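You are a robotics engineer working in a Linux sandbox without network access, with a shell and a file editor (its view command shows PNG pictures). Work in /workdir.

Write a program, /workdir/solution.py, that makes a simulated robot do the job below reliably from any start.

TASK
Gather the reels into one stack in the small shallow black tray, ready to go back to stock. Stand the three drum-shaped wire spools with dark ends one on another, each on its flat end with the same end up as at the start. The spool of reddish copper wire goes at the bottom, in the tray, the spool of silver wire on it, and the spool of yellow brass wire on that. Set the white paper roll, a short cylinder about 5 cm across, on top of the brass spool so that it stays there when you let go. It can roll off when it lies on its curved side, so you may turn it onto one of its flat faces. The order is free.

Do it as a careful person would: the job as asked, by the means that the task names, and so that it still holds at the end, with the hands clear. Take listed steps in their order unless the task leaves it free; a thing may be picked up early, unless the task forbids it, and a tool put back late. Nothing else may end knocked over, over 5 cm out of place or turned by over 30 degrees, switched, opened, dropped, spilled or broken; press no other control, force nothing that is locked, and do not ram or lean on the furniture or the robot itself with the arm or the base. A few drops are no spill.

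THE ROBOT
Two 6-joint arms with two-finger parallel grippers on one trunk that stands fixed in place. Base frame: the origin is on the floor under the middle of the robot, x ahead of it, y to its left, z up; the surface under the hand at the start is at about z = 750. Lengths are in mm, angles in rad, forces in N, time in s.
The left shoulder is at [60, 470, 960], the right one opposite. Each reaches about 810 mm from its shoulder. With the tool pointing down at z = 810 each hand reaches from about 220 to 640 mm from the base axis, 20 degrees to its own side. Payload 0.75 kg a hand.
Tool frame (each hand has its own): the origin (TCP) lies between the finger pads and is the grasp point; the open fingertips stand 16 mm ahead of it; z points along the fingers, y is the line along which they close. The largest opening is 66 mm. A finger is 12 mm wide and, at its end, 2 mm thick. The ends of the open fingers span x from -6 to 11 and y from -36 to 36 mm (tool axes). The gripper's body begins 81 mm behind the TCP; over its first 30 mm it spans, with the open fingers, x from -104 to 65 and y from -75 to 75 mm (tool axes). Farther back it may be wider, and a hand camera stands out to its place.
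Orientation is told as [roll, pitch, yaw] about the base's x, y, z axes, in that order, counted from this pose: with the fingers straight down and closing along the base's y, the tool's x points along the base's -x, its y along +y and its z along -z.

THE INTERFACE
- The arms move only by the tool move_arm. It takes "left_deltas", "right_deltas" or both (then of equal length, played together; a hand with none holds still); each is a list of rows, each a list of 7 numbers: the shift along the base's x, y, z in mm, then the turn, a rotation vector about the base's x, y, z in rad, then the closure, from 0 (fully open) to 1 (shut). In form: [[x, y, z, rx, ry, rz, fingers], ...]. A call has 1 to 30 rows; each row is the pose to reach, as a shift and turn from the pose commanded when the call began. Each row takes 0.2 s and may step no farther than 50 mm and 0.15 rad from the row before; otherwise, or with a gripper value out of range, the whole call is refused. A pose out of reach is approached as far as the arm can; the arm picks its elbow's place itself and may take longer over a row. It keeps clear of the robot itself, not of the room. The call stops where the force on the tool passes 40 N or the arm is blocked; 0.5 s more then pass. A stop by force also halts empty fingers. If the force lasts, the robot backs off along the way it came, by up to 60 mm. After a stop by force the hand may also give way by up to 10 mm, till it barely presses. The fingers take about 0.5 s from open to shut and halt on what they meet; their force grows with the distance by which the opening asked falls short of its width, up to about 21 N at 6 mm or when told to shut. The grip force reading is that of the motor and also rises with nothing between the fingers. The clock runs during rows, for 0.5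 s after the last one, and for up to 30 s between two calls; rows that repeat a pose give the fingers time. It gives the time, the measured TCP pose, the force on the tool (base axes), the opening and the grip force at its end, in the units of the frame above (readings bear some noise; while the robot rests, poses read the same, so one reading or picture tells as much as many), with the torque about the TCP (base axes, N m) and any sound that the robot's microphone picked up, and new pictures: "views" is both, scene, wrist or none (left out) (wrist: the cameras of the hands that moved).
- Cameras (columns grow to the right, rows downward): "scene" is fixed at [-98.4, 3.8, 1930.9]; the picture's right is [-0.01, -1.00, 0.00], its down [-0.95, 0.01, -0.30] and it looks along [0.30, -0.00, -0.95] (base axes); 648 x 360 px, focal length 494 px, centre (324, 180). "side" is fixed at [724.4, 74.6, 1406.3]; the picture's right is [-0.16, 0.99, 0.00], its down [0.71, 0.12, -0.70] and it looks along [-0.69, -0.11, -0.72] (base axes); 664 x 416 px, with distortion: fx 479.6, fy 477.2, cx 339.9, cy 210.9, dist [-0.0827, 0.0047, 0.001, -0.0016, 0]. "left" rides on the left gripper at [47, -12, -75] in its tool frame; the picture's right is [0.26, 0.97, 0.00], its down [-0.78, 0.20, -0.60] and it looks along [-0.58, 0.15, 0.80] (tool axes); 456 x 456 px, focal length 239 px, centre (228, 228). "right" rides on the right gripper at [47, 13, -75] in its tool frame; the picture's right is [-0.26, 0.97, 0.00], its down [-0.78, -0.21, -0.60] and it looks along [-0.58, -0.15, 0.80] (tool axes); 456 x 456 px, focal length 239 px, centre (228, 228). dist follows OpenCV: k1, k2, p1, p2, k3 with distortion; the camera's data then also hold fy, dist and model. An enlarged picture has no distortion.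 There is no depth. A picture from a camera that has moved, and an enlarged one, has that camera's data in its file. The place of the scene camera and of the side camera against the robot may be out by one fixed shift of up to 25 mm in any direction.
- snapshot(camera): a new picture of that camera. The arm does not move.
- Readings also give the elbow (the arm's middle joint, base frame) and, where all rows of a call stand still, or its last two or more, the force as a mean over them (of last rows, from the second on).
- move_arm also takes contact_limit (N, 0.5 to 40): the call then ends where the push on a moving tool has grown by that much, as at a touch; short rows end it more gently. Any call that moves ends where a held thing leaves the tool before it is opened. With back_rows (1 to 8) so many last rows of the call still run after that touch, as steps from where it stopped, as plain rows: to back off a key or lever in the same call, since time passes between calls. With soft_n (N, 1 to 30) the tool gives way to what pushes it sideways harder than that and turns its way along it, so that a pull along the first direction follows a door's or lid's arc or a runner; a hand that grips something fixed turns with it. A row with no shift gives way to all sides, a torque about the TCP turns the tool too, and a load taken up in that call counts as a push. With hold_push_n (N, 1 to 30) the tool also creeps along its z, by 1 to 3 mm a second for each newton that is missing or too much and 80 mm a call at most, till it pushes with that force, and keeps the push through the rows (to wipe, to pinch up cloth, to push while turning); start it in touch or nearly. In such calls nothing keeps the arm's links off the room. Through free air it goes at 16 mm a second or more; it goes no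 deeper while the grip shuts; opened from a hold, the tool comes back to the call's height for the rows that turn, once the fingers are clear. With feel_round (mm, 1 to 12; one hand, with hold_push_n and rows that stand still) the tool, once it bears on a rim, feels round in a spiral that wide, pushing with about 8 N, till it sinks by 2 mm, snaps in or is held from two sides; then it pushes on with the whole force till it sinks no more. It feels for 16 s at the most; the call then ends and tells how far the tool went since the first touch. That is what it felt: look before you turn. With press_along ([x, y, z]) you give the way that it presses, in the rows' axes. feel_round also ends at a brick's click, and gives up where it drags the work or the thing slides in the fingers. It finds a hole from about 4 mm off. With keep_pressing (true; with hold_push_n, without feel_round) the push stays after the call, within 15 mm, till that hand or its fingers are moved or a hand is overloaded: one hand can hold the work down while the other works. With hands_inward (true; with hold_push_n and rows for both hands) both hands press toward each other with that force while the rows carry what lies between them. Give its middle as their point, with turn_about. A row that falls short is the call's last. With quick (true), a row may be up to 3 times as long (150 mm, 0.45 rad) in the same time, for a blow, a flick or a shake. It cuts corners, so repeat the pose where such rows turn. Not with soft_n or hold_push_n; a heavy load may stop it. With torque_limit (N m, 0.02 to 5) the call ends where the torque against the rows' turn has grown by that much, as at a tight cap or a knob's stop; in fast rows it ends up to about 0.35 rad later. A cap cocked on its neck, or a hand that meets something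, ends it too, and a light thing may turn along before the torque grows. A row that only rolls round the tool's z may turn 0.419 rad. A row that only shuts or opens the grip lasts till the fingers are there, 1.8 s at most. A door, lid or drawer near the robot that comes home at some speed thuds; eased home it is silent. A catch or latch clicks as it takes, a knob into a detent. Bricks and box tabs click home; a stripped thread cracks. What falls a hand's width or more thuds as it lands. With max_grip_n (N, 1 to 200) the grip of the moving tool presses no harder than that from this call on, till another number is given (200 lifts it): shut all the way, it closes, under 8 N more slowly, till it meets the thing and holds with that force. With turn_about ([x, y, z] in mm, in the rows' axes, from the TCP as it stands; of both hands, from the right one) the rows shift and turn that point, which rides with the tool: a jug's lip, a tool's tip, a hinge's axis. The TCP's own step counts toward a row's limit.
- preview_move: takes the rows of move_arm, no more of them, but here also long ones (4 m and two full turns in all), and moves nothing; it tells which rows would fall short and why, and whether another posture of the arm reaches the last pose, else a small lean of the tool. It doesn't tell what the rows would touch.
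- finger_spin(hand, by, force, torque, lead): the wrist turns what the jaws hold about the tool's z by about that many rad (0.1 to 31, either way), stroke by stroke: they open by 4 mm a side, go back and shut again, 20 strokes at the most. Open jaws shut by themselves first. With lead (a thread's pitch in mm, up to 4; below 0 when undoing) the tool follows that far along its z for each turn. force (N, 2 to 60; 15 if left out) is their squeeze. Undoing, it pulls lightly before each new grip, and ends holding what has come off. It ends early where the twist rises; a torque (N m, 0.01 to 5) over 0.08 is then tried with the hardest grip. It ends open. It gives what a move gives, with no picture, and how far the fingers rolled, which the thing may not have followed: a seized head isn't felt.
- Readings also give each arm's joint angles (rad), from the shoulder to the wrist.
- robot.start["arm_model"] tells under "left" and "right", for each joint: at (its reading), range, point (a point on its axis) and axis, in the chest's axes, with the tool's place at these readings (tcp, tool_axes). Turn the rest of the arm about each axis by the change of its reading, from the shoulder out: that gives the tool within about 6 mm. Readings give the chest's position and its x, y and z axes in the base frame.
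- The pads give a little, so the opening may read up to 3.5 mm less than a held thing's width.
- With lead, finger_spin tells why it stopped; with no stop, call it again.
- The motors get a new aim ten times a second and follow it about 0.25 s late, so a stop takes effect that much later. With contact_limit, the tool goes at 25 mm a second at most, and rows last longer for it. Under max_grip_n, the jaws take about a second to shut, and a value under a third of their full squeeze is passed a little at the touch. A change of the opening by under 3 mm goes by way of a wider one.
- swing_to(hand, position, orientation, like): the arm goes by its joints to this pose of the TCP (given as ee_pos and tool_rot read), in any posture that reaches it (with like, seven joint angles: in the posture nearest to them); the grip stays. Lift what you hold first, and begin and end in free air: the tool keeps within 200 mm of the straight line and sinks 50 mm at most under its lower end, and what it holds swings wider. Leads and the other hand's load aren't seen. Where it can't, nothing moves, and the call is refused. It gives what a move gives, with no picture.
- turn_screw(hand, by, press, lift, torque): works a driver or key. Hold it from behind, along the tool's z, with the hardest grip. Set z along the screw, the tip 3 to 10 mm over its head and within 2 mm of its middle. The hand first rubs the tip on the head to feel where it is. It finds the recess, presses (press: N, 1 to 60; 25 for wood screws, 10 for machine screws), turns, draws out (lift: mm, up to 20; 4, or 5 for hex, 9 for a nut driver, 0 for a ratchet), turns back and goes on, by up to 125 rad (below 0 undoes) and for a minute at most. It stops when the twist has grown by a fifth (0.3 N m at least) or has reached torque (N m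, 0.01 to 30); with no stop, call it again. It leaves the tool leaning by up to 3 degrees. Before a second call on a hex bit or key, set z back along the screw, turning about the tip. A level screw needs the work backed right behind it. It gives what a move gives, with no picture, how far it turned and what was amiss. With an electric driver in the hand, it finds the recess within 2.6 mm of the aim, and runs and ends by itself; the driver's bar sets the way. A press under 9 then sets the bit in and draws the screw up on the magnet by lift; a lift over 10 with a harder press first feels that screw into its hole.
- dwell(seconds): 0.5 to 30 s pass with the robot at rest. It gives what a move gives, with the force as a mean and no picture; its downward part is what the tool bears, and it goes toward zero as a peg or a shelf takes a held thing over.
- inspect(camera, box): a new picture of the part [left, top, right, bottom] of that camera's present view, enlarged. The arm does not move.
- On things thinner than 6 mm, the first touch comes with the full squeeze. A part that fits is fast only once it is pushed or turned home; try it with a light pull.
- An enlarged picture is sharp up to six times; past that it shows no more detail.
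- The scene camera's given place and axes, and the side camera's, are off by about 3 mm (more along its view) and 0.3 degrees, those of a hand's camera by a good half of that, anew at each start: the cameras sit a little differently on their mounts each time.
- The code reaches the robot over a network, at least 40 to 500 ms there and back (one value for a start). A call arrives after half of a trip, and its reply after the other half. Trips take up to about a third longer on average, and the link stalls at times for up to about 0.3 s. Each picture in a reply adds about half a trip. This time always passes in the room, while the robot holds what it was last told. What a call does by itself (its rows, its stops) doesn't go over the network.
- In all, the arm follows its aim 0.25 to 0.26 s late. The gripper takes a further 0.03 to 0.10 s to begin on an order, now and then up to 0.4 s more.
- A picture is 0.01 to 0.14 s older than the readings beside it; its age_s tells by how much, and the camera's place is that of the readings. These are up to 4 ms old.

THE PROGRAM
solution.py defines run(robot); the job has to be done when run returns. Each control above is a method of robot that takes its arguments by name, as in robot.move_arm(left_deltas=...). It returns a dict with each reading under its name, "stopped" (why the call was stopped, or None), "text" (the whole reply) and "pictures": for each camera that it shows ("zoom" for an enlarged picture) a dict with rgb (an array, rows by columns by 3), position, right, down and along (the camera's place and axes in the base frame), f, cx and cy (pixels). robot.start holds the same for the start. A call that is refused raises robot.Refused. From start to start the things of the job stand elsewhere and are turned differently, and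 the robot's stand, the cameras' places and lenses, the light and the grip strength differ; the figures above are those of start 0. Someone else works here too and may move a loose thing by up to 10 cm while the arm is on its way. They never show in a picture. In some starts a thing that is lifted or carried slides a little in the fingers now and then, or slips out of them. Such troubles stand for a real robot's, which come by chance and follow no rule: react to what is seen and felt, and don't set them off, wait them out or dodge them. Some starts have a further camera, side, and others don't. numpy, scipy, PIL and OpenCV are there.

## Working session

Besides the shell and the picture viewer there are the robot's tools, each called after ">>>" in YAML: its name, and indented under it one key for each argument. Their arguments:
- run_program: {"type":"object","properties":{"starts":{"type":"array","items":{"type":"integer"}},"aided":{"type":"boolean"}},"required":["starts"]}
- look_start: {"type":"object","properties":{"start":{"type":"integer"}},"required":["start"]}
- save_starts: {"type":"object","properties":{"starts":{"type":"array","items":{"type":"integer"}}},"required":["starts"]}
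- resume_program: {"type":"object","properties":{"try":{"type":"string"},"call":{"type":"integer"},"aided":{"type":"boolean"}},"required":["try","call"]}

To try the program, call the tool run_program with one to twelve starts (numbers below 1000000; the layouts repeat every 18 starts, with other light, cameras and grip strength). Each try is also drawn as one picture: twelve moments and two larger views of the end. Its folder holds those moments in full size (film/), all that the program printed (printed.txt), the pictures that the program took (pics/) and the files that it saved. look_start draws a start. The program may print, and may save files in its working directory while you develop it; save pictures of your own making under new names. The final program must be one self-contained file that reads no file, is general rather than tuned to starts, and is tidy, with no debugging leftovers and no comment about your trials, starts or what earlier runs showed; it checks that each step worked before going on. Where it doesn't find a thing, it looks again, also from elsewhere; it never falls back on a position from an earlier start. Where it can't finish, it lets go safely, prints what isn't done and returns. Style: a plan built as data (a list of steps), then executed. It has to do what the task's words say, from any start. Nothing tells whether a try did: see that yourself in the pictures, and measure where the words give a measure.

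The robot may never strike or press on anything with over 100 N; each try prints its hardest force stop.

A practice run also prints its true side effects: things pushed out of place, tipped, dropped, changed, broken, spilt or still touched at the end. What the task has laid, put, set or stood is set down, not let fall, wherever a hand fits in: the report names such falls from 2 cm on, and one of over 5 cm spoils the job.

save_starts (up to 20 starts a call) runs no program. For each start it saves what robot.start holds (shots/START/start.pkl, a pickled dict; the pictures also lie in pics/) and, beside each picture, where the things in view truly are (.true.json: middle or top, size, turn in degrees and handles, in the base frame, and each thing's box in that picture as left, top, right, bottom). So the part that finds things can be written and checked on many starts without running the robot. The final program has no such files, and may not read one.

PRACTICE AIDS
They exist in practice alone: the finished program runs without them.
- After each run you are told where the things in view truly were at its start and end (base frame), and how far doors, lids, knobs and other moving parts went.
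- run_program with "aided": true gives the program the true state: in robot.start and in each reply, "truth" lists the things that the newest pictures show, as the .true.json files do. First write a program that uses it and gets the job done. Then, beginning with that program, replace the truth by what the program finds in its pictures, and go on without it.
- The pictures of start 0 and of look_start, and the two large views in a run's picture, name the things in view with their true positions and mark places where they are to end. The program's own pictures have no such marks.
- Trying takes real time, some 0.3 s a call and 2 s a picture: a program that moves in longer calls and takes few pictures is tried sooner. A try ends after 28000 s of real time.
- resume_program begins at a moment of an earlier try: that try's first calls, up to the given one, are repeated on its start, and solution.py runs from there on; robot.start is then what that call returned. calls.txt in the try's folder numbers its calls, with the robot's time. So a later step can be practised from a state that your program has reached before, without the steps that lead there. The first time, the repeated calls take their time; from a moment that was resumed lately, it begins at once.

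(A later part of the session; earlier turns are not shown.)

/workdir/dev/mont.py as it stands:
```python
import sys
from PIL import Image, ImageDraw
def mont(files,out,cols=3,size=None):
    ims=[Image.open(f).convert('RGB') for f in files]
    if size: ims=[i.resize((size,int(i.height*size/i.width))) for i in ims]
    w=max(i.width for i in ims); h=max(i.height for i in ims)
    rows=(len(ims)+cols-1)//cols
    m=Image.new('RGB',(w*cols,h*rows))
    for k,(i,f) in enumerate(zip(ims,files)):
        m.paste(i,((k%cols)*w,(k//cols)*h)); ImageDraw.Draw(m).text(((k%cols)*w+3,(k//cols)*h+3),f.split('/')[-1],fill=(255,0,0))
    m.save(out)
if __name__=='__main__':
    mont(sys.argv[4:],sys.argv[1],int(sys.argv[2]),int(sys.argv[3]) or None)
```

```bash
cd /workdir && cat src/50_plan.py
```

```text
# ---------------------------------------------------------------- planning

PAD = np.array([4.0, 0.0, 0.0])     # the middle of the finger pads, in the tool frame
OPEN_HAND = hand_points(66.0)
TWISTS = np.linspace(-1.8, 1.8, 13)


def strain(arm, pose):
    """How awkward a pose is for an arm: 0 if it is easy, infinite if it is out of reach."""
    stretch = np.linalg.norm(arm.chain.reach(pose))
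    if stretch > 578:
        return math.inf
    q, miss = arm.chain.posture(pose)
    spare = min((q - arm.chain.limits[:, 0]).min(), (arm.chain.limits[:, 1] - q).min())
    if miss > 1 or spare < 0.2 or q[4] < 0.25:
        return math.inf
    return (3 * ramp(stretch, 520, 578) + 2 * ramp(q[4], 0.7, 0.25) + ramp(spare, 0.6, 0.2)
            + 0.05 * arm.chain.twist(pose) ** 2)


def crowding(bench, points, without=()):
    """How near the points come to other things: 0 if they have room, infinite if they would touch."""
    room = clearance(points, bench.posts(without))
    if room < 2 or points[:, 2].min() < TABLE_Z + 2:
        return math.inf
    beside, above = gaps(points, bench.clutter())
    overhang = (np.clip((8 - beside) / 25, 0, 1) * np.minimum(above - 8, 0) ** 2).max()
    return 3 * ramp(room, 25, 3) + overhang / 26 ** 2


def best_first(options):
    """The possible ones of options, rows that begin with a cost, without that cost."""
    return [option[1:] for option in sorted(options, key=lambda option: option[0]) if option[0] < math.inf]


def vantages(bench, point, height, without=()):
    """Arms and poses that give a free, slanting view of the point, the best first."""
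    options = []
    for arm, twist, tilt in itertools.product(bench.arms, TWISTS, (0.0, 0.25)):
        yaw = arm.chain.bearing(point) + twist
        axes = tool_axes(yaw, tilt)
        pose = Pose(point + axes @ (130, 0, -height), axes)
        sight = np.linspace(point - 30 * heading(yaw) - 8 * UP, (pose * arm.mount).p, 20)
        cost = ramp(clearance(sight, bench.posts(without)), 25, 0) + 0.4 * arm.parked + tilt
        hand = pose.apply(OPEN_HAND)
        if clearance(hand, bench.clutter()) > 0:
            options.append((cost + strain(arm, pose) + crowding(bench, hand), arm, pose))
    return best_first(options)


def is_upright(pose):
    return abs(pose.R[2, 2]) > 0.7


def is_level(pose):
    return abs(pose.R[2, 2]) > math.cos(0.1)


def is_upside_down(thing):
    return thing.shape is SPOOL and thing.pose.R[2, 2] < -0.7


def is_centred(thing, base):
    along, across, _ = base.pose.inverse().apply(thing.pose.p)
    return math.hypot(along / (5 if base.shape is TRAY else 1), across) < 8


def stands_on(thing, base):
    height = thing.pose.p[2] - thing.shape.height / 2 - base.seat[2]
    return is_level(thing.pose) and not is_upside_down(thing) and is_centred(thing, base) and abs(height) < 4


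@dataclass
class Grasp:
    """A way to take a thing across its diameter and to stand it on its end, or else to lay it on its side."""
    arm: Arm
    yaw: float          # for a thing that lies or leans, counted from its axis
    tilt: float
    tip: float          # by how much the tilt changes on the way
    end_yaw: float = 0.0
    lays: bool = False

    def pose(self, thing):
        """The tool's pose as the fingers close."""
        yaw = self.yaw + (0.0 if is_level(thing.pose) else yaw_of(thing.pose.R[:, 2]))
        axes, half = tool_axes(yaw, self.tilt), thing.shape.height / 2
        if is_upright(thing.pose):
            offset = max(23 - half, half - 10) * UP
        else:
            offset = max(23 - half, 4) * np.sign(self.tip or 1) * heading(yaw)
        return Pose(thing.pose.p + offset - axes @ PAD, axes)

    def grip(self, thing):
        """Where the thing should then sit in the tool frame."""
        return self.pose(thing).inverse() * thing.pose

    def outcome(self, thing, base):
        """The thing as it should come to rest."""
        return Thing(thing.name, thing.shape, self.end_pose(self.grip(thing), thing, base) * self.grip(thing))

    def end_pose(self, grip, thing, base):
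        """The tool's pose at which the thing, held at grip, rests on the base."""
        axes = tool_axes(self.end_yaw, self.tilt + self.tip)
        axis = axes @ grip.R[:, 2]
        axes = turn_onto(axis, unit(axis * ((1, 1, 0) if self.lays else UP))) @ axes
        height = thing.shape.radius if self.lays else thing.shape.height / 2
        return Pose(base.seat + height * UP - axes @ grip.p, axes)


def setting_cost(bench, grasp, grip, thing, base):
    """How awkward it is to stand the thing, held at grip, on the base."""
    pose = grasp.end_pose(grip, thing, base)
    cost = crowding(bench, pose.apply(OPEN_HAND), [thing] + base.pile()[:-1]) + strain(grasp.arm, pose)
    if cost < math.inf and grasp.tip > 0:
        cost += strain(grasp.arm, Pose(pose.p, tool_axes(grasp.end_yaw, 0.65))) / 3
    return cost


def straight_wrist_cost(arm, start, end, tilt):
    """The cost of spinning the hand past the way that the arm points, somewhere from start to end."""
    poses = [Pose(point + 30 * UP, tool_axes(arm.chain.bearing(point), tilt)) for point in np.linspace(start, end, 3)]
    return 2 * ramp(min(arm.chain.posture(pose)[0][4] for pose in poses), 0.6, 0.3)


def grasps(bench, thing, base, lays=False):
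    """The ways to take the thing to the base, the best first. None leaves a spool upside down."""
    if is_upright(thing.pose) != lays:
        leans = [(tilt, 0.0, 2 * (tilt - 0.2) ** 2) for tilt in np.linspace(-0.3, 0.6, 7)]
    else:
        leans = [(tilt, math.pi / 2, 3 * (tilt + 0.35) ** 2) for tilt in np.linspace(-0.75, 0.0, 7)]
        leans += [(tilt, -math.pi / 2, 2.0) for tilt in (0.3, 0.45, 0.6)]
    level, options = is_level(thing.pose), []
    for arm, (tilt, tip, lean_cost), side in itertools.product(bench.arms, leans, [0.0] if level else [0.0, math.pi]):
        kind = Grasp(arm, side, tilt, tip, lays=lays)
        if is_upside_down(kind.outcome(thing, base)):
            continue
        end_twists = wrap(TWISTS + math.pi * (tip < 0))
        end_yaws = arm.chain.bearing(base.seat) + end_twists
        grip = kind.grip(thing)
        end_costs = [setting_cost(bench, replace(kind, end_yaw=yaw), grip, thing, base) for yaw in end_yaws]
        passing = straight_wrist_cost(arm, thing.pose.p, base.seat, tilt)
        for yaw in arm.chain.bearing(thing.pose.p) + TWISTS if level else [side]:
            pose = replace(kind, yaw=yaw).pose(thing)
            twist = arm.chain.twist(pose)
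            costs = end_costs + 0.12 * np.abs(end_twists - twist) + passing * (end_twists * twist < 0.01)
            cost = lean_cost + costs.min() + 0.6 * math.sin(twist) ** 2
            if cost < math.inf:
                cost += crowding(bench, pose.apply(OPEN_HAND), thing.pile()[:-1] or [thing]) + strain(arm, pose)
                cost += sum(np.linalg.norm(pose.step_to(tried) * FINE_LEVER) < 25 for tried in bench.tried)
                options.append((cost, replace(kind, yaw=yaw, end_yaw=end_yaws[costs.argmin()])))
    return [way for way, in best_first(options)]


def free_spots(bench, thing):
    """Some free places amid those where things have stood, the handiest for both arms first."""
    area, posts, options = cv2.convexHull(np.float32(bench.places)), bench.posts(), []
    for x, y in itertools.product(range(200, 500, 15), range(-300, 301, 15)):
        spot = np.array([x, y, TABLE_Z])
        room = clearance(spot[None], posts) - thing.shape.radius
        if room > 20 and cv2.pointPolygonTest(area, (x, y), True) > -5:
            options.append((ramp(room, 60, 20) + (math.hypot(x - 280, y) / 100) ** 2, spot))
    spots = []
    for spot, in best_first(options):
        if all(np.linalg.norm(spot - other) > 40 for other in spots):
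            spots.append(spot)
    return [Thing("bench", Shape(), Pose(spot)) for spot in spots[:6]]


def stopovers(bench, thing, base):
    """Grasps that take the thing to a free place from which it can go on to the base, or at least be stood up."""
    stands = is_upright(thing.pose) and not is_upside_down(thing)
    for lays, spot in itertools.product([False] if stands else [False, True], free_spots(bench, thing)):
        for best, spin in itertools.product(grasps(bench, thing, spot, lays)[:1], (0, 0.9, -0.9) if lays else (0,)):
            grasp = replace(best, end_yaw=best.end_yaw + spin)
            if setting_cost(bench, grasp, grasp.grip(thing), thing, spot) < math.inf:
                moved = grasp.outcome(thing, spot)
                if grasps(bench, moved, base) or (lays and grasps(bench, moved, spot)):
                    yield grasp, spot


def put_downs(bench, arm):
    """Tool poses that rest the load on the bench: where it was taken if that is easy, else at free places."""
    thing, options = arm.held, []
    last = thing.last.p * (1, 1, 0) + TABLE_Z * UP
    for place in [last] + [spot.seat for spot in free_spots(bench, thing)]:
        standing, lying = thing.shape.rests(place)
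        axis = thing.last.R[:, 2]
        level = axis * (0, 0, 1) if is_upright(thing.last) else axis * (1, 1, 0)
        rest = Pose((standing if is_upright(thing.last) else lying)[0].p, turn_onto(axis, unit(level)) @ thing.last.R)
        ways = []
        for spin in np.linspace(-1.5, 1.5, 7):
            pose = rest.nudged(np.r_[0, 0, 0, spin * UP]) * arm.grip.inverse()
            room = clearance(rest.apply(thing.shape.hull()), bench.posts())
            cost = strain(arm, pose) + crowding(bench, pose.apply(OPEN_HAND)) + 3 * ramp(room, 15, 0) + abs(spin) / 2
            ways.append((cost + np.linalg.norm(place - last) / 200, pose))
        options.append(min(ways, key=lambda way: way[0]))
    return [pose for pose, in best_first(options)] + [thing.last * arm.grip.inverse()]


def load_points(arm):
    return (arm.pose * arm.grip).apply(arm.held.shape.hull())


def body_points(arm):
    """The hand and its load, in the tool frame."""
    load = arm.grip.apply(arm.held.shape.hull()) if arm.held else np.zeros((0, 3))
    return np.vstack([hand_points(arm.gap), load])


def outlooks(bench, arm, base, goal):
    """Poses near the goal from which the camera sees the base past the hand's load, the best first."""
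    view = arm.masked(arm.picture)
    view.cover(load_points(arm), 0.02)
    side, options = goal.R[:, 1], []
    for ahead, aside, above in itertools.product((-60, -30, 0, 30), (-75, -45, 0, 45, 75), (30, 55)):
        pose = goal.shifted(ahead * np.cross(side, UP) + aside * side + above * UP)
        view.camera = pose * arm.mount
        whole = base.shape.edges(base.pose.inverse().apply(view.camera.p))[2].sum()
        hidden = 1 - view.outline(base.shape, base.pose)[3].sum() / whole
        cost = 4 * hidden + 0.006 * np.linalg.norm(pose.p - goal.p) + crowding(bench, pose.apply(body_points(arm)))
        options.append((cost + strain(arm, pose), pose))
    return [pose for pose, in best_first(options)]


def drawn_in(chain, pose, limit):
    """The pose, shifted level toward the shoulder if the wrist would be farther from it than limit."""
    reach = chain.reach(pose)
    out = np.linalg.norm(reach[:2])
    return pose.shifted(min(0.0, math.sqrt(limit ** 2 - reach[2] ** 2) - out) * heading(yaw_of(reach)))


def route(bench, arm, goal, floor):
    """Poses from the hand to the goal, level at the height floor and rising over what is in the way."""
    start, chain, body = arm.pose, arm.chain, body_points(arm)
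    posts, clutter = bench.posts(), bench.clutter()
    limit = max(545.0, *(np.linalg.norm(chain.reach(pose)) for pose in (start, goal)))

    def swing(point):
        return wrap(chain.bearing(point) - chain.bearing(start.p))

    def is_clear(pose):
        points = pose.apply(body)
        return clearance(points, posts) > 22 and clearance(points, clutter) > 0 and points[:, 2].min() > TABLE_Z + 15

    spin = chain.twist(goal) - chain.twist(start)
    lean = turn_vector(turn(-(spin + swing(goal.p)) * UP) @ goal.R @ start.R.T)
    turning = abs(spin) + np.linalg.norm(lean)
    count = math.ceil(max(np.linalg.norm((goal.p - start.p)[:2]) / 25, turning / 0.09, 1))
    # The hand spins while its fingers are at their steepest, which keeps the wrist from going straight.
    rising, share = goal.R[2, 2] > start.R[2, 2], (abs(spin) + 0.01) / (turning + 0.02)
    poses = []
    for t in np.linspace(0, 1, count + 1):
        early = t if rising else 1 - t
        parts = np.clip([early / share, (early - share) / (1 - share)], 0, 1)
        spun, leant = parts if rising else 1 - parts
        point = np.r_[(start.p + t * (goal.p - start.p))[:2], floor]
        pose = Pose(point, turn((swing(point) + spun * spin) * UP) @ turn(leant * lean) @ start.R)
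        while pose.p[2] < 1000 and not is_clear(drawn_in(chain, pose, limit)):
            pose = pose.shifted(5 * UP)
        poses.append(pose)
    needs = np.array([pose.p[2] for pose in poses])
    needs[[0, -1]] = np.maximum(needs[[0, -1]], [start.p[2], goal.p[2]])
    apart = np.abs(np.subtract.outer(np.arange(count + 1), np.arange(count + 1)))
    heights = (needs - 20.0 * np.maximum(apart - 1, 0)).max(1)
    return [drawn_in(chain, Pose([*pose.p[:2], z], pose.R), limit) for pose, z in zip(poses, heights)] + [goal]
```

```bash
cd /workdir && cat src/60_job.py; cat dev/mk.sh dev/show.sh dev/hook.py
```

```text
# --------------------------------------------------------------------- job

SAFE_Z = 895.0      # an empty hand travels at least this high
WORK_AREA = np.array([400.0, 0.0, TABLE_Z]), (215.0, 470.0)
SWEEP = [np.array([x, y, TABLE_Z]) for x, way in ((280, 1), (450, -1)) for y in way * np.array([300, 100, -100, -300])]
SURE_FIT, GOOD_FIT, DIM_FIT = 0.72, 0.64, 0.42  # an outline's support: past doubt, against the bench, against the tray


class Setback(Exception):
    """A step did not work out; it may be tried again."""


class Job:
    def __init__(self, robot):
        self.arms = [Arm(robot, side) for side in ("left", "right")]
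        self.scene = SceneCamera(robot)
        shapes = {"tray": TRAY, **dict.fromkeys(WIRES, SPOOL), "roll": ROLL}
        self.things = {name: Thing(name, shape) for name, shape in shapes.items()}
        self.bench = Bench(self.arms, list(self.things.values()))
        self.tray = self.things["tray"]
        self.checked, self.hands_free, self.dropped = True, True, False

    # ---- moving

    def moved(self, arm, stopped):
        arm.parked = False
        if arm.held and arm.gap < 2 * arm.held.shape.radius - 15:
            raise Setback(f"the {self.lose_load(arm).name} left the fingers")
        if stopped:
            self.checked = False
            raise Setback(f"the {arm.side} arm was stopped: {stopped}")

    def move(self, arm, *goals, **options):
        self.moved(arm, arm.move(*goals, **options))

    def park(self, but=None):
        """Draw the hands back to their own sides."""
        for arm in self.arms:
            if arm is not but and not arm.parked:
                out = np.sign(arm.chain.shoulder[1])
                goal = Pose([300, 400 * out, 1000], tool_axes(-0.5 * out, 0))
                self.move(arm, *route(self.bench, arm, goal, SAFE_Z))
                arm.parked = True

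    def reaches(self, arm, *poses):
        self.park(but=arm)
        return arm.reaches(poses)

    def travel(self, arm, goal):
        """Take the hand to the goal: high when it is empty, and no higher than need be when it holds something."""
        self.park(but=arm)
        floor = min(arm.pose.p[2], goal.p[2]) if arm.held else SAFE_Z
        self.move(arm, *route(self.bench, arm, goal, floor))

    def hover(self, arm, goal, above, look, tolerance):
        """Come to rest over a goal that is renewed after each look, within tolerance along the tool's x and y."""
        def misses():
            off, side = (goal().p - arm.pose.p), arm.pose.R[:, 1]
            return np.abs([off @ np.cross(side, UP), off @ side]) / tolerance

        for attempt in range(5):
            if arm.pose.p[2] < goal().p[2] + above + 8:
                self.move(arm, goal().shifted((above + 14) * UP), goal().shifted(above * UP), pace=8)
            else:
                self.move(arm, goal().shifted(above * UP), pace=8)
            look()
            off = arm.pose.step_to(goal().shifted(above * UP))
            if np.linalg.norm(off[:2]) < 4 + attempt and np.linalg.norm(off[3:]) < 0.04 + 0.005 * attempt:
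                for trim in range(4):
                    if misses().max() < 1 + 0.15 * (attempt + trim):
                        return
                    self.moved(arm, arm.creep(Pose([*goal().p[:2], arm.pose.p[2]], goal().R), SIDEWAYS))
        raise Setback(f"the {arm.side} hand doesn't come to rest where it should")

    def lower(self, arm, goal, beyond):
        """Go straight down till the hand is at the goal or something bears it; returns how far above the goal it is."""
        for extra in (0, 2, 4):
            height = arm.pose.p[2]
            self.moved(arm, arm.creep(goal.shifted(-(beyond + extra) * UP), DOWNWARD))
            if arm.pose.p[2] < goal.p[2] + 2.5 - beyond / 3 or arm.pose.p[2] > height - 0.5:
                break
        return arm.pose.p[2] - goal.p[2]

    def rise(self, arm, by):
        self.moved(arm, arm.creep(arm.pose.shifted(by * UP), DOWNWARD))

    # ---- seeing

    def watch(self, point, height=130.0, without=(), turned=0):
        """Take a hand's camera to a good view of the point and return that arm; turned asks for another side."""
        poses = []
        for arm, pose in vantages(self.bench, point, height, without):
            if all(np.linalg.norm(pose.p - other.p) > 80 for other in poses):
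                if len(poses) < turned:
                    poses.append(pose)
                elif self.reaches(arm, pose):
                    self.travel(arm, pose)
                    arm.calibrate()
                    return arm
        return None

    def picture(self, arm, *things):
        """A picture, enlarged round where the things should be."""
        self.bench.loosen(arm)
        spare = max(8 + 3 * np.sqrt(np.diag(self.bench.doubt(arm, thing))[:2].max()) for thing in things)
        points = [thing.pose.apply(thing.shape.hull(spare)) for thing in things]
        view = arm.view(np.vstack(points + ([load_points(arm)] if arm.held else [])))
        if arm.held:
            self.measure_grip(arm, view)
            view.cover(load_points(arm), 0.012)
        return view

    def measure(self, arm, view, thing):
        """Whether the thing is about where it should be, or None if too little is in view; learns from the fit."""
        doubt = 4 * (self.bench.doubt(arm, thing) + np.diag(FIT_FLOOR ** 2))
        wide = np.sqrt(np.diag(doubt))
        heights = (0,) if wide[2] < 5 else 0.6 * wide[2] * np.array([-1, 0, 1])
        yaws = (0,) if wide[5] < 0.08 or (thing.shape.cylinders and is_upright(thing.pose)) else (-0.07, 0, 0.07)
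        poses = [thing.pose.nudged(np.array([0, 0, z, 0, 0, yaw])) for z in heights for yaw in yaws]
        starts = [thing.pose] + starts_near(view, thing.shape, poses, 4 + 1.5 * wide[:2].max())
        fit = fit_shape(view, thing.shape, starts, np.linalg.inv(doubt), thing.pose, self.bench.occluders(thing))
        if fit.seen < (0.15 if fit.support > GOOD_FIT else 0.25):
            return None
        off = thing.pose.step_to(fit.pose)
        plain = fit.support > DIM_FIT if thing.base else self.margin(thing.shape, fit) > 0
        if not plain or off @ np.linalg.solve(doubt, off) > 14:
            return False
        self.bench.learn(arm, thing, fit)
        view.camera = arm.pose * arm.mount
        return True

    def measure_pile(self, arm, top):
        """Measure the tray and the top of the pile in it; returns the verdict on each."""
        view = self.picture(arm, *top.pile())
        return {thing: self.measure(arm, view, thing) for thing in dict.fromkeys([self.tray, top])}

    def measure_grip(self, arm, view):
        """See where the load sits in the fingers; it may have slid or swung there."""
        fit = fit_held(view, arm.held.shape, arm.pose * arm.grip, arm.pose.R[:, 1], self.bench.occluders(arm.held))
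        if fit.support > DIM_FIT:
            arm.grip = arm.pose.inverse() * fit.pose
        elif fit.support < 0.33 and fit.seen > 0.5:
            raise Setback(f"can't see how the {arm.held.name} sits in the fingers")

    def require(self, arm, thing):
        """Make sure that the thing is where it should be."""
        if not self.measure(arm, self.picture(arm, thing), thing):
            thing.forget()
            raise Setback(f"the {thing.name} is not where it was")

    def over_tray(self, point, spare):
        tray = self.tray.pose
        return tray is not None and (np.abs(tray.inverse().apply(point)[:2]) - spare < (TRAY_L / 2, TRAY_W / 2)).all()

    def margin(self, shape, fit):
        """By how much a fit's support passes what a true one has at that place."""
        return fit.support - (DIM_FIT if shape is SPOOL and self.over_tray(fit.pose.p, SPOOL_R) else GOOD_FIT)

    def floor_under(self, point):
        """The point on the bench, or on the tray's floor, on which a thing would rest there."""
        return np.r_[point[:2], TABLE_Z + TRAY_FLOOR * self.over_tray(point, -20)]

    def fit_resting(self, view, shape, point, reach, hops=8):
        """The best fit of a shape that rests in any way near the point."""
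        floor = self.floor_under(point)
        poses = sum(shape.rests(floor), [])
        if hops:
            poses += [pose.shifted(z * UP) for pose in poses[:1] if shape.cylinders for z in (-8, 0, 8)]
            poses += shape.leans(floor) if self.dropped else []
        return fit_shape(view, shape, starts_near(view, shape, poses, reach), spread(20, 0.06, 0.3, 12), hops=hops)

    def sightings(self, eye, view, shape, centre, reach, wanted):
        """Fits in the view that still look like the shape when enlarged, at places where no known thing stands."""
        def is_new(pose, fits=()):
            others = [fit.pose for fit in fits] + [thing.pose for thing in self.bench.known()
                                                   if thing.shape.cylinders and shape.cylinders]
            return all(np.linalg.norm((pose.p - other.p)[:2]) > 35 for other in others)

        guesses = [guess for poses in shape.rests(centre) for guess in search_shape(view, shape, poses, reach, 7)]
        fits = [self.fit_resting(view, shape, guess.p, 8, hops=0) for guess in guesses if is_new(guess)]
        found = []
        for fit in sorted(fits, reverse=True)[:wanted + 5]:
            sure = sum(other.support > SURE_FIT for other in found)
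            if sure < wanted and self.margin(shape, fit) > -0.19 and is_new(fit.pose, found):
                fit = self.fit_resting(eye.view(fit.pose.apply(shape.hull(20))), shape, fit.pose.p, 14)
                if self.margin(shape, fit) > -0.08 and fit.seen > 0.3 and is_new(fit.pose, found):
                    found.append(fit)
        return [(shape, fit) for fit in found]

    def examine(self, shape, point):
        """Look closely at a sighting, from other sides too if need be, and enter it under its name."""
        for turned in range(3):
            arm = self.watch(np.r_[point[:2], TABLE_Z + 15], turned=turned)
            if arm is None:
                return
            self.bench.loosen(arm)
            view = arm.view(Pose(point).apply(shape.hull(40)))
            fit = self.fit_resting(view, shape, point, 45)
            name = wire_colour(view, fit.pose) if shape is SPOOL else "tray" if shape is TRAY else "roll"
            end = top_end(view, fit.pose) if shape is SPOOL and self.dropped else 1
            if name and end and fit.seen > 0.6:
                thing = self.things[name]
                if fit.support > GOOD_FIT + 0.04 or (self.margin(shape, fit) > 0.04 and thing.pose is None):
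                    return self.enter(arm, thing, fit, end)
            if turned and self.margin(shape, fit) < -0.09:
                return

    def enter(self, arm, thing, fit, end):
        """Take a thing to rest where it has been found; what stands in the tray has gone with it."""
        riders = self.top().pile()[:-1] if thing is self.tray else []
        thing.forget()
        rests = sum(thing.shape.rests(self.floor_under(fit.pose.p)), [])
        rest = min(rests, key=lambda pose: np.abs(pose.R - fit.expected.R).sum())
        if self.dropped and abs(math.asin(fit.pose.R[2, 2]) - math.asin(rest.R[2, 2])) > 0.1:
            self.bench.put(thing, fit.pose, spread(30, 0.1, 0.3, 5))
        else:
            self.bench.put(thing, rest, spread(30, 0.006, 0.3, 0.5))
        self.bench.learn(arm, thing, fit)
        thing.pose *= Pose(R=np.diag([1, end, end]))
        for rider in riders:
            self.bench.put(rider, Pose(np.r_[thing.pose.p[:2], rider.pose.p[2]]), spread(8, 0.02, 0.15, 1.5))

    # ---- handling

    def can_take(self, grasp, thing):
        return self.reaches(grasp.arm, grasp.pose(thing).shifted(80 * UP), grasp.pose(thing))

    def take(self, grasp, thing):
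        arm, shape = grasp.arm, thing.shape
        top = max(post[3] for post in shape.footprint(thing.pose))
        above = top + 29 - grasp.pose(thing).p[2]
        self.bench.tried.append(grasp.pose(thing))
        self.travel(arm, grasp.pose(thing).shifted((above + 40) * UP))
        arm.calibrate()
        self.require(arm, thing)
        self.hover(arm, lambda: grasp.pose(thing), above, lambda: self.require(arm, thing),
                   (2.0, 0.3 * (33 - shape.radius)))
        if self.lower(arm, grasp.pose(thing), 0.0) > 5:
            raise Setback(f"the fingers met something on their way down round the {thing.name}")
        arm.set_fingers(1.0)
        thing.forget()
        if not 2 * shape.radius - 12 < arm.gap < 2 * shape.radius + 3:
            raise Setback(f"the fingers didn't close on the {thing.name}")
        arm.held, arm.grip = thing, arm.pose.inverse() * thing.last
        arm.grip.p[1] = 0.0
        self.rise(arm, 25)
        self.measure_grip(arm, arm.view(load_points(arm)))

    def set_on(self, grasp, base):
        arm, thing = grasp.arm, grasp.arm.held

        def goal():
            return grasp.end_pose(arm.grip, thing, base)

        def adapt():
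            """A swing in the fingers may call for another heading of the hand."""
            if setting_cost(self.bench, grasp, arm.grip, thing, base) == math.inf:
                ways = [replace(grasp, end_yaw=grasp.end_yaw + spin) for spin in TWISTS]
                ways = best_first([(setting_cost(self.bench, way, arm.grip, thing, base) + abs(spin), way)
                                   for way, spin in zip(ways, TWISTS)])
                if not ways:
                    raise Setback(f"the {thing.name} sits badly in the fingers")
                grasp.end_yaw = ways[0][0].end_yaw
                return True
            return False

        def look():
            seen = self.measure_pile(arm, base)
            if seen[self.tray] is False and not seen[base]:
                raise Setback(f"the {base.name} is no longer under the {thing.name}")
            if adapt():
                self.rise(arm, 20)
                self.travel(arm, goal().shifted(26 * UP))

        adapt()
        self.checked = False
        for pose in outlooks(self.bench, arm, base, goal())[:12:4]:
            self.travel(arm, pose)
            if self.measure_pile(arm, base)[base]:
                break
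        else:
            raise Setback(f"the {base.name} is not where it was")
        adapt()
        self.travel(arm, goal().shifted(26 * UP))
        for _ in range(3):
            self.hover(arm, goal, 12, look, (1.8, 1.8))
            self.lower(arm, goal(), 3.0)
            look()
            off = arm.pose.step_to(goal())
            if np.linalg.norm(off[:2]) < 4.5 and abs(off[2]) < 6 and np.linalg.norm(off[3:]) < 0.15:
                break
        else:
            raise Setback(f"the {thing.name} doesn't settle on the {base.name}")
        self.enter_on_pile(arm, base, 4.0)
        self.let_go(arm)

    def enter_on_pile(self, arm, base, doubt):
        standing = np.r_[(arm.pose * arm.grip).p[:2], base.seat[2] + arm.held.shape.height / 2]
        self.bench.put(arm.held, Pose(standing), spread(doubt, 0.02, 0.15, 1.5))
        arm.held.base = base

    def set_down(self, arm, goals):
        """Set the load on the bench, at the first of the tool poses where nothing turns out to be under it."""
        for goal in goals:
            self.travel(arm, goal.shifted(25 * UP))
            if self.lower(arm, goal, 6.0) < 7:
                break
        arm.held.last = arm.pose * arm.grip
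        self.let_go(arm)

    def let_go(self, arm):
        arm.held = None
        arm.set_fingers(0.0)
        self.rise(arm, 28)
        self.move(arm, arm.pose.shifted(28 * UP), pace=14)

    def lose_load(self, arm):
        """A thing that falls may shift the others. If it falls right over the pile, it is first looked for there."""
        thing, top = arm.held, self.top()
        thing.last = arm.pose * arm.grip
        for other in self.bench.known():
            self.bench.unsettle(other, 4.0)
        if top.base and np.linalg.norm((thing.last.p - top.seat)[:2]) < 25:
            self.enter_on_pile(arm, top, 8.0)
        arm.held, self.checked, self.dropped = None, False, True
        return thing

    def hand_over(self, thing, base):
        """Move the thing to a free place from which it is easier to take to the base."""
        for grasp, spot in stopovers(self.bench, thing, base):
            if self.can_take(grasp, thing):
                self.take(grasp, thing)
                arm = grasp.arm
                return self.set_down(arm, [grasp.end_pose(arm.grip, thing, spot)] + put_downs(self.bench, arm))
        raise Setback(f"no arm can take the {thing.name} to the {base.name}")

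    # ---- steps

    def missing(self):
        return [thing for thing in self.things.values() if thing.pose is None]

    def top(self):
        return max(self.things.values(), key=lambda thing: len(thing.pile()))

    def free_hands(self):
        """After a setback: set down what a hand holds, where it took it if it can, and lift the hands."""
        for arm in self.arms:
            if arm.held:
                self.set_down(arm, put_downs(self.bench, arm))
            elif arm.closure or arm.pose.p[2] < SAFE_Z - 10:
                self.let_go(arm)
        self.hands_free = True

    def find_things(self):
        """Find what is missing: near where it last was, then in the scene picture, then all over the bench."""
        last_places = [np.r_[thing.last.p[:2], TABLE_Z] for thing in self.missing() if thing.last]
        for place in last_places + [None] + SWEEP:
            shapes = [thing.shape for thing in self.missing()]
            if not shapes:
                return
            if place is None:
                self.park()
                eye, (centre, reach) = self.scene, WORK_AREA
            else:
                eye, centre, reach = self.watch(place, 230.0), place, (125.0, 125.0)
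            if eye:
                view = eye.view()
                seen = [sighting for shape in dict.fromkeys(shapes)
                        for sighting in self.sightings(eye, view, shape, centre, reach, shapes.count(shape))]
                seen.sort(key=lambda sighting: (-min(sighting[1].support, SURE_FIT), sighting[1].pose.p[1]))
                for shape, fit in seen:
                    if any(thing.shape is shape for thing in self.missing()):
                        self.examine(shape, fit.pose.p)
        if self.missing():
            raise Setback("can't find the " + ", the ".join(thing.name for thing in self.missing()))

    def check_pile(self):
        """See that the topmost thing stands level and centred on its base."""
        top, tray_seen = self.top(), False
        for turned in range(3):
            arm = self.watch(top.seat - 10 * UP, without=top.pile(), turned=turned)
            seen = self.measure_pile(arm, top) if arm else {}
            tray_seen = tray_seen or seen.get(self.tray)
            if seen.get(top):
                break
        else:
            lost = top if tray_seen else self.tray
            lost.forget()
            raise Setback(f"the {lost.name} is not where it was")
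        top.askew = top.base is not None and not is_centred(top, top.base)
        self.checked = True

    def stack(self, thing, base):
        if stands_on(thing, base):
            thing.base, self.checked = base, False
            return
        for grasp in grasps(self.bench, thing, base)[:12]:
            if self.can_take(grasp, thing):
                self.take(grasp, thing)
                return self.set_on(grasp, base)
        self.hand_over(thing, base)


# -------------------------------------------------------------------- plan

@dataclass
class Step:
    what: str
    action: object
    done: object
    names: tuple = ()

    def things(self, job):
        return [job.things[name] for name in self.names]


def stacking(name, base):
    return Step(f"stand the {name} on the {base}", Job.stack,
                lambda job, thing, base: thing.base is base and not thing.askew, (name, base))


FREE_HANDS = Step("free the hands", Job.free_hands, lambda job: job.hands_free)
CLEAR_HANDS = Step("draw the hands clear", Job.park, lambda job: all(arm.parked for arm in job.arms))

# The first step that isn't done is taken next, so the first three come round again whenever they are needed.
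PLAN = [
    FREE_HANDS,
    Step("find the tray, the spools and the roll", Job.find_things, lambda job: not job.missing()),
    Step("see that the stack stands", Job.check_pile, lambda job: job.checked),
    stacking("copper spool", "tray"),
    stacking("silver spool", "copper spool"),
    stacking("brass spool", "silver spool"),
    stacking("roll", "brass spool"),
    CLEAR_HANDS,
]
WIND_UP = [FREE_HANDS, CLEAR_HANDS]
MOST_STEPS, MOST_SETBACKS, MOST_REPEATS = 100, 20, 6


def left_to_do(job, plan):
    return [step for step in plan if not step.done(job, *step.things(job))]


def execute(robot, job, plan):
    """Take steps till the plan is done, or till the setbacks show that it can't be."""
    setbacks = Counter()
    for _ in range(MOST_STEPS):
        steps = left_to_do(job, plan)
        if not steps or sum(setbacks.values()) >= MOST_SETBACKS or MOST_REPEATS in setbacks.values():
            return
        try:
            steps[0].action(job, *steps[0].things(job))
        except (Setback, robot.Refused) as why:
            print(f"While trying to {steps[0].what}: {why}.")
            setbacks[str(why)] += 1
            job.hands_free = False


def run(robot):
    job = Job(robot)
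    execute(robot, job, PLAN)
    execute(robot, job, WIND_UP)
    undone = [step.what for step in left_to_do(job, PLAN)]
    print(f"Not done: {'; '.join(undone)}." if undone else "The stack stands in the tray.")
#!/bin/bash
# mk.sh [extra files]: solution.py from the sources
cd /workdir; cat src/[0-9]*.py "$@" > solution.py; (cd /tmp; python3 -c "import runpy; runpy.run_path('/workdir/solution.py')") && wc -l solution.py
#!/bin/bash
awk -v a=$2 -v b=$3 '$1>=a && $1<=b' /workdir/runs/$1/out.txt | grep -Ev "${4:-zzz}" | sed 's/  */ /g; s/ wire spool//; s/While trying to //' | cut -c1-125


# ---- development hooks
import pickle as _pk, time as _tm, traceback as _tb
_out = open('out.txt', 'w', buffering=1); _ims = []; _st = dict(t=0, truth={}, n=0); _dump = []
_NM = {'copper spool': 'copper wire spool', 'silver spool': 'silver wire spool', 'brass spool': 'brass wire spool', 'roll': 'tag roll', 'tray': 'black tray'}
def _log(*a): print('%5.0f' % _st['t'], *a, file=_out)
def _r(v, n=1): return '[' + ' '.join('%.*f' % (n, x) for x in v) + ']'
def _draw(view, shape, fit, others, label):
    im = np.ascontiguousarray((np.clip(view.rgb / 255, 0, 1) ** .7 * 255).astype(np.uint8))
    im[view.mask == 0] = im[view.mask == 0] * .75 + np.array([0, 0, 50])
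    for u in view.outline(shape, fit.pose, others)[1]:
        cv2.circle(im, tuple(int(x) for x in u.round()), 1, (255, 0, 0) if fit.support > GOOD_FIT else (255, 0, 255), -1)
    cv2.putText(im, label, (3, 20), 0, .7, (0, 160, 0), 2, cv2.LINE_AA)
    cv2.imwrite('v%03d.jpg' % len(_ims), im[..., ::-1], [1, 80]); _ims.append(label)
_fit = fit_shape
def fit_shape(view, shape, starts, prior, expected=None, others=(), hops=8):
    f = _fit(view, shape, starts, prior, expected, others, hops)
    if hops:
        who = _tb.extract_stack(limit=2)[0].name; e = f.expected.step_to(f.pose)
        _log('    v%03d %-12s %-6s sup %.2f seen %.2f d %s %s sd %s' % (len(_ims), who, type(shape).__name__[:6], f.support, f.seen, _r(e[:3]), _r(np.degrees(e[3:])), _r(np.sqrt(np.diag(np.linalg.inv(prior)))[:3] / 2)))
        if _DUMP: _pk.dump((cv2.imencode('.png', view.rgb.astype(np.uint8))[1], view.mask, view.focal, view.centre, (view.camera.p, view.camera.R), type(shape).__name__, [(s.p, s.R) for s in starts], prior, expected and (expected.p, expected.R), [(type(s).__name__, p.p, p.R) for s, p in others], (f.pose.p, f.pose.R), f.support), open('f%03d.pkl' % len(_ims), 'wb'))
        _draw(view, shape, f, others, '%d %s %.2f' % (len(_ims), who[:9], f.support))
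    return f
_DUMP = True
def _wrap(cls, name, show=None):
    f = getattr(cls, name)
    def g(self, *a, **k):
        d = ' '.join(getattr(x, 'name', None) or getattr(x, 'side', None) or (isinstance(x, Grasp) and '%s yaw %.2f tilt %.2f tip %.1f' % (x.arm.side, x.yaw, x.tilt, x.tip)) or (isinstance(x, np.ndarray) and _r(x, 0)) or '' for x in a)
        if not show: _log(name, d)
        r = f(self, *a, **k)
        if show: _log('  ', name, show(self, r, *a))
        return r
    setattr(cls, name, g)
for _n in ('take', 'set_on', 'check_pile', 'examine', 'free_hands', 'lose_load', 'hand_over', 'set_down'): _wrap(Job, _n)
def _res(self, r, arm, goal): e = goal.step_to(arm.pose); return '%s to %s off %s %.1fdeg gap %.1f' % (arm.side[0], _r(goal.p, 0), _r(e[:3]), np.degrees(np.linalg.norm(e[3:])), arm.gap)
_wrap(Job, 'travel', _res)
def _res2(self, r, goal, *a): e = goal.step_to(self.pose); return '%s off %s (tool y %.1f) %.1fdeg' % (self.side[0], _r(e[:3]), e[:3] @ self.pose.R[:, 1], np.degrees(np.linalg.norm(e[3:])))
_wrap(Arm, 'creep', _res2)
_mv = Job.move
def _mv2(self, arm, *g, **k):
    _mv(self, arm, *g, **k)
    if k.get('pace') == 8: _log('   approach', _res2(arm, None, g[-1]))
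Job.move = _mv2
_wrap(Job, 'lower', lambda s, r, arm, h, b: 'z off %.1f gap %.1f F %s' % (r, arm.gap, _st.get(arm.side + '_force')))
_wrap(Arm, 'set_fingers', lambda s, r, c: 'gap %.1f grip %s at %s' % (s.gap, _st.get(s.side + '_grip_force'), _r(s.pose.p)))
_wrap(Job, 'measure_grip', lambda s, r, arm, v: '%s axis %s' % (_r(arm.grip.p), _r(arm.grip.R[:, 2], 2)))
_moves = []
_send = Arm.send
def _send2(self, aims, **k):
    q0, sag = self.q.copy(), self.lag.values.copy()
    r = _send(self, aims, **k)
    _moves.append(dict(t=_st['t'], side=self.side, q0=q0, q=self.q.copy(), sag=sag, aims=[(a.p, a.R) for a in aims], read=(self.read.p, self.read.R), held=self.held and self.held.name, stopped=r, force=_st.get(self.side + '_force')))
    return r
Arm.send = _send2
class _Robot:
    def __init__(s, r): s._r = r; s.start = r.start; s.Refused = r.Refused
    def __getattr__(s, n):
        f = getattr(s._r, n)
        def g(**k):
            r = f(**k)
            _st['t'] = r.get('time_s', _st['t']); _st.update({x: r[x] for x in r if x.endswith('force')})
            if r.get('stopped'): _log('STOPPED', r['stopped'])
            snd = [l for l in r.get('text', '').split('\n') if 'sound' in l.lower() or 'heard' in l.lower() or 'thud' in l.lower()]
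            if snd: _log('SOUND', snd)
            if n == 'preview_move' and 'fall short' in r['text']: _log('PREVIEW', r['text'][:150])
            for x in r.get('truth') or []:
                if x['name'] in _NM.values() and 'centre' in x:
                    old = _st['truth'].get(x['name'])
                    if old is None or np.abs(np.array(old) - x['centre']).max() > 1: _log('TRUTH', x['name'], x['centre'], x.get('yaw'), x.get('tilt'))
                    _st['truth'][x['name']] = x['centre']
            return r
        return g
for _s in PLAN: _s.action = getattr(Job, _s.action.__name__)
_run = run
_print = print
def print(*a, **k):
    if 'file' not in k: _log('PRINT', *a)
    _print(*a, **k)
def run(robot):
    t = _tm.time()
    try: _run(_Robot(robot))
    finally: _pk.dump((_moves, {k: v for k, v in robot.start.items() if k != 'pictures'}), open('moves.pkl', 'wb')); _log('real %.0f s' % (_tm.time() - t))
_learn = Bench.learn
def _learn2(self, arm, thing, fit):
    noise = np.linalg.inv(fit.information / 16 + spread(1000, 10, 10)) + np.diag(FIT_FLOOR ** 2); off = thing.pose.step_to(fit.pose); S = self.doubt(arm, thing) + noise
    _log('      chi %s %.1f xy %.1f sup %.2f' % (thing.name[:4], off @ np.linalg.solve(S, off), off[:2] @ np.linalg.solve(S[:2, :2], off[:2]), fit.support))
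    _learn(self, arm, thing, fit)
Bench.learn = _learn2
```

```bash
cd /workdir && ls; ls runs | tail -15; dev/show.sh 018_start62 120 165
```

```text
__pycache__
dev
pics
runs
shots
solution.py
src
src_v3
src_v4
start0
view
016_start52
017_start53
017_start54
017_start55
017_start56
018_start57
018_start58
018_start59
018_start60
018_start61
018_start62
018_start63
018_start64
018_start65
018_start66
 120 check_pile 
 124 travel r to [311 -128 926] off [0.4 0.6 -1.8] 0.2deg gap 66.1
 124 v034 measure Tray sup 0.80 seen 0.83 d [0.7 -1.3 -0.5] [0.0 0.4 -0.1] sd [5.1 4.9 5.2]
 124 chi tray 0.1 xy 0.1 sup 0.80
 124 v035 measure Spool sup 0.60 seen 0.99 d [-0.3 -0.7 1.0] [0.1 0.0 -0.1] sd [5.4 5.3 2.2]
 124 chi silv 0.1 xy 0.0 sup 0.60
 130 take left yaw -0.31 tilt 0.45 tip 0.0 brass spool
 134 travel l to [354 98 845] off [0.3 0.4 2.3] 0.3deg gap 66.1
 134 v036 calibrate Finger sup 0.94 seen 1.00 d [1.5 1.7 -0.2] [-0.0 -0.0 0.0] sd [1.2 1.2 1.2]
 134 v037 measure Spool sup 0.87 seen 0.57 d [-9.1 2.3 1.9] [2.6 -2.9 -24.5] sd [11.8 14.6 9.8]
 134 chi bras 1.8 xy 0.6 sup 0.87
 137 approach l off [0.3 0.5 0.0] (tool y 0.5) 0.3deg
 137 v038 measure Spool sup 0.58 seen 1.00 d [-5.3 -2.9 -0.7] [1.9 -2.5 -9.9] sd [2.3 2.3 2.4]
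 137 PRINT stand the brass spool on the silver spool: the brass spool is not where it was.
 137 free_hands 
 139 set_fingers gap 66.1 grip 0.1 at [351.4 99.2 804.3]
 141 creep l off [-0.3 -0.5 0.6] (tool y -0.6) 0.9deg
 147 travel l to [268 202 980] off [0.9 -2.6 -0.7] 0.3deg gap 66.1
 147 v039 fit_resting Spool sup 0.81 seen 0.99 d [1.1 0.1 -1.0] [3.3 -6.1 0.6] sd [10.0 10.0 6.0]
 147 examine [372 118 762]
 151 travel l to [286 215 895] off [-0.2 0.3 -1.5] 0.4deg gap 66.1
 151 v040 fit_resting Spool sup 0.82 seen 1.00 d [-0.8 1.6 3.1] [3.2 -5.4 0.0] sd [10.0 10.0 6.0]
 151 chi bras 8.9 xy 0.0 sup 0.82
 151 take left yaw -1.50 tilt 0.45 tip 0.0 brass spool
 156 travel l to [350 101 845] off [-1.8 -0.7 0.3] 0.5deg gap 66.1
 156 v041 measure Spool sup 0.80 seen 0.73 d [-2.4 2.8 -2.9] [1.5 -2.6 1.8] sd [9.7 6.6 4.4]
 156 chi bras 2.2 xy 0.6 sup 0.80
 159 approach l off [0.0 -0.6 -0.2] (tool y -0.0) 0.3deg
 159 v042 measure Spool sup 0.76 seen 0.99 d [-1.7 -1.1 -0.6] [0.9 -2.0 0.2] sd [2.2 2.0 2.3]
 159 chi bras 3.1 xy 1.0 sup 0.76
 161 creep l off [0.5 -0.2 -0.6] (tool y 0.5) 0.8deg
 163 creep l off [0.0 -0.6 -0.1] (tool y -0.0) 0.6deg
 163 lower z off -0.1 gap 66.1 F [0.8, -0.2, 6.0]
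 164 set_fingers gap 56.2 grip 33.2 at [345.8 99.3 774.3]
```

```bash
cd /workdir && dev/show.sh 018_start62 0 60 | grep -E "TRUTH|chi|examine|v0" | head -50; R=runs/018_start62; python3 dev/mont.py view/a.png 3 456 $R/v037.jpg $R/v038.jpg $R/v039.jpg $R/v040.jpg $R/v041.jpg $R/v042.jpg; grep TRUTH $R/out.txt | grep brass | head
```

```text
 5 TRUTH copper [252.0, 92.0, 763.0] -125.0 0
 5 TRUTH silver [241.0, -140.0, 763.0] 63.0 0
 5 TRUTH brass [340.0, 110.0, 763.0] -90.0 0
 5 TRUTH tag roll [386.0, -252.0, 775.0] -173.0 0
 5 TRUTH black tray [378.0, -16.0, 758.0] -107.0 0
 10 v000 fit_resting Tray sup 0.87 seen 1.00 d [2.5 -0.4 -4.6] [0.0 1.2 -1.9] sd [10.0 10.0 6.0]
 10 v001 fit_resting Spool sup 0.78 seen 0.91 d [0.3 -0.5 -2.5] [0.2 0.6 0.1] sd [10.0 10.0 6.0]
 10 v002 fit_resting Spool sup 0.75 seen 1.00 d [1.0 0.1 -2.5] [-0.0 0.5 0.1] sd [10.0 10.0 6.0]
 10 v003 fit_resting Spool sup 0.78 seen 1.00 d [0.5 0.0 -2.5] [-0.2 0.4 0.0] sd [10.0 10.0 6.0]
 10 v004 fit_resting Roll sup 0.91 seen 1.00 d [1.5 -0.3 -5.6] [-0.0 0.1 7.2] sd [10.0 10.0 6.0]
 10 examine [373 -259 769]
 22 v005 calibrate Finger sup 0.97 seen 1.00 d [-2.1 -1.4 1.2] [0.1 -0.0 -0.1] sd [1.2 1.2 1.2]
 22 v006 fit_resting Roll sup 0.85 seen 1.00 d [-0.4 0.5 -0.9] [-0.2 2.3 4.3] sd [10.0 10.0 6.0]
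 22 chi roll 1.5 xy 0.0 sup 0.85
 22 examine [227 -146 761]
 27 v007 fit_resting Spool sup 0.78 seen 0.99 d [-0.9 -2.0 4.3] [2.2 1.9 -0.3] sd [10.0 10.0 6.0]
 27 chi silv 2.5 xy 0.0 sup 0.78
 27 examine [365 -23 745]
 31 v008 fit_resting Tray sup 0.86 seen 1.00 d [0.2 1.7 -0.7] [0.7 1.6 4.4] sd [10.0 10.0 6.0]
 31 chi tray 0.5 xy 0.0 sup 0.86
 31 examine [239 85 761]
 34 v009 fit_resting Spool sup 0.79 seen 1.00 d [-1.1 -2.3 2.8] [0.1 0.9 -0.0] sd [10.0 10.0 6.0]
 34 chi copp 0.6 xy 0.0 sup 0.79
 34 examine [327 103 761]
 37 v010 fit_resting Spool sup 0.78 seen 1.00 d [-0.3 0.5 0.3] [0.2 0.7 0.0] sd [10.0 10.0 6.0]
 37 chi bras 0.2 xy 0.0 sup 0.78
 41 v011 measure Spool sup 0.80 seen 1.00 d [1.2 -0.3 0.6] [-0.0 0.4 -0.5] sd [10.0 5.4 4.0]
 41 chi copp 0.1 xy 0.0 sup 0.80
 44 v012 measure Spool sup 0.76 seen 1.00 d [0.1 -0.3 0.0] [0.1 0.4 -0.2] sd [1.9 1.5 2.3]
 44 chi copp 0.1 xy 0.0 sup 0.76
 52 TRUTH copper [250.0, 90.0, 780.0] -125.0 1
 52 v013 fit_held Spool sup 0.70 seen 0.79 d [-0.2 2.2 0.0] [0.2 0.2 -0.0] sd [0.8 4.0 4.0]
 57 TRUTH copper [316.0, 33.0, 812.0] -179.0 1
    5 TRUTH brass wire spool [340.0, 110.0, 763.0] -90.0 0
  167 TRUTH brass wire spool [338.0, 110.0, 786.0] -90.0 0
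  170 TRUTH brass wire spool [444.0, 33.0, 878.0] -78.0 1
  173 TRUTH brass wire spool [379.0, -13.0, 843.0] -78.0 1
  174 TRUTH brass wire spool [380.0, -13.0, 830.0] -78.0 1
  177 TRUTH brass wire spool [379.0, -14.0, 819.0] -78.0 1
```

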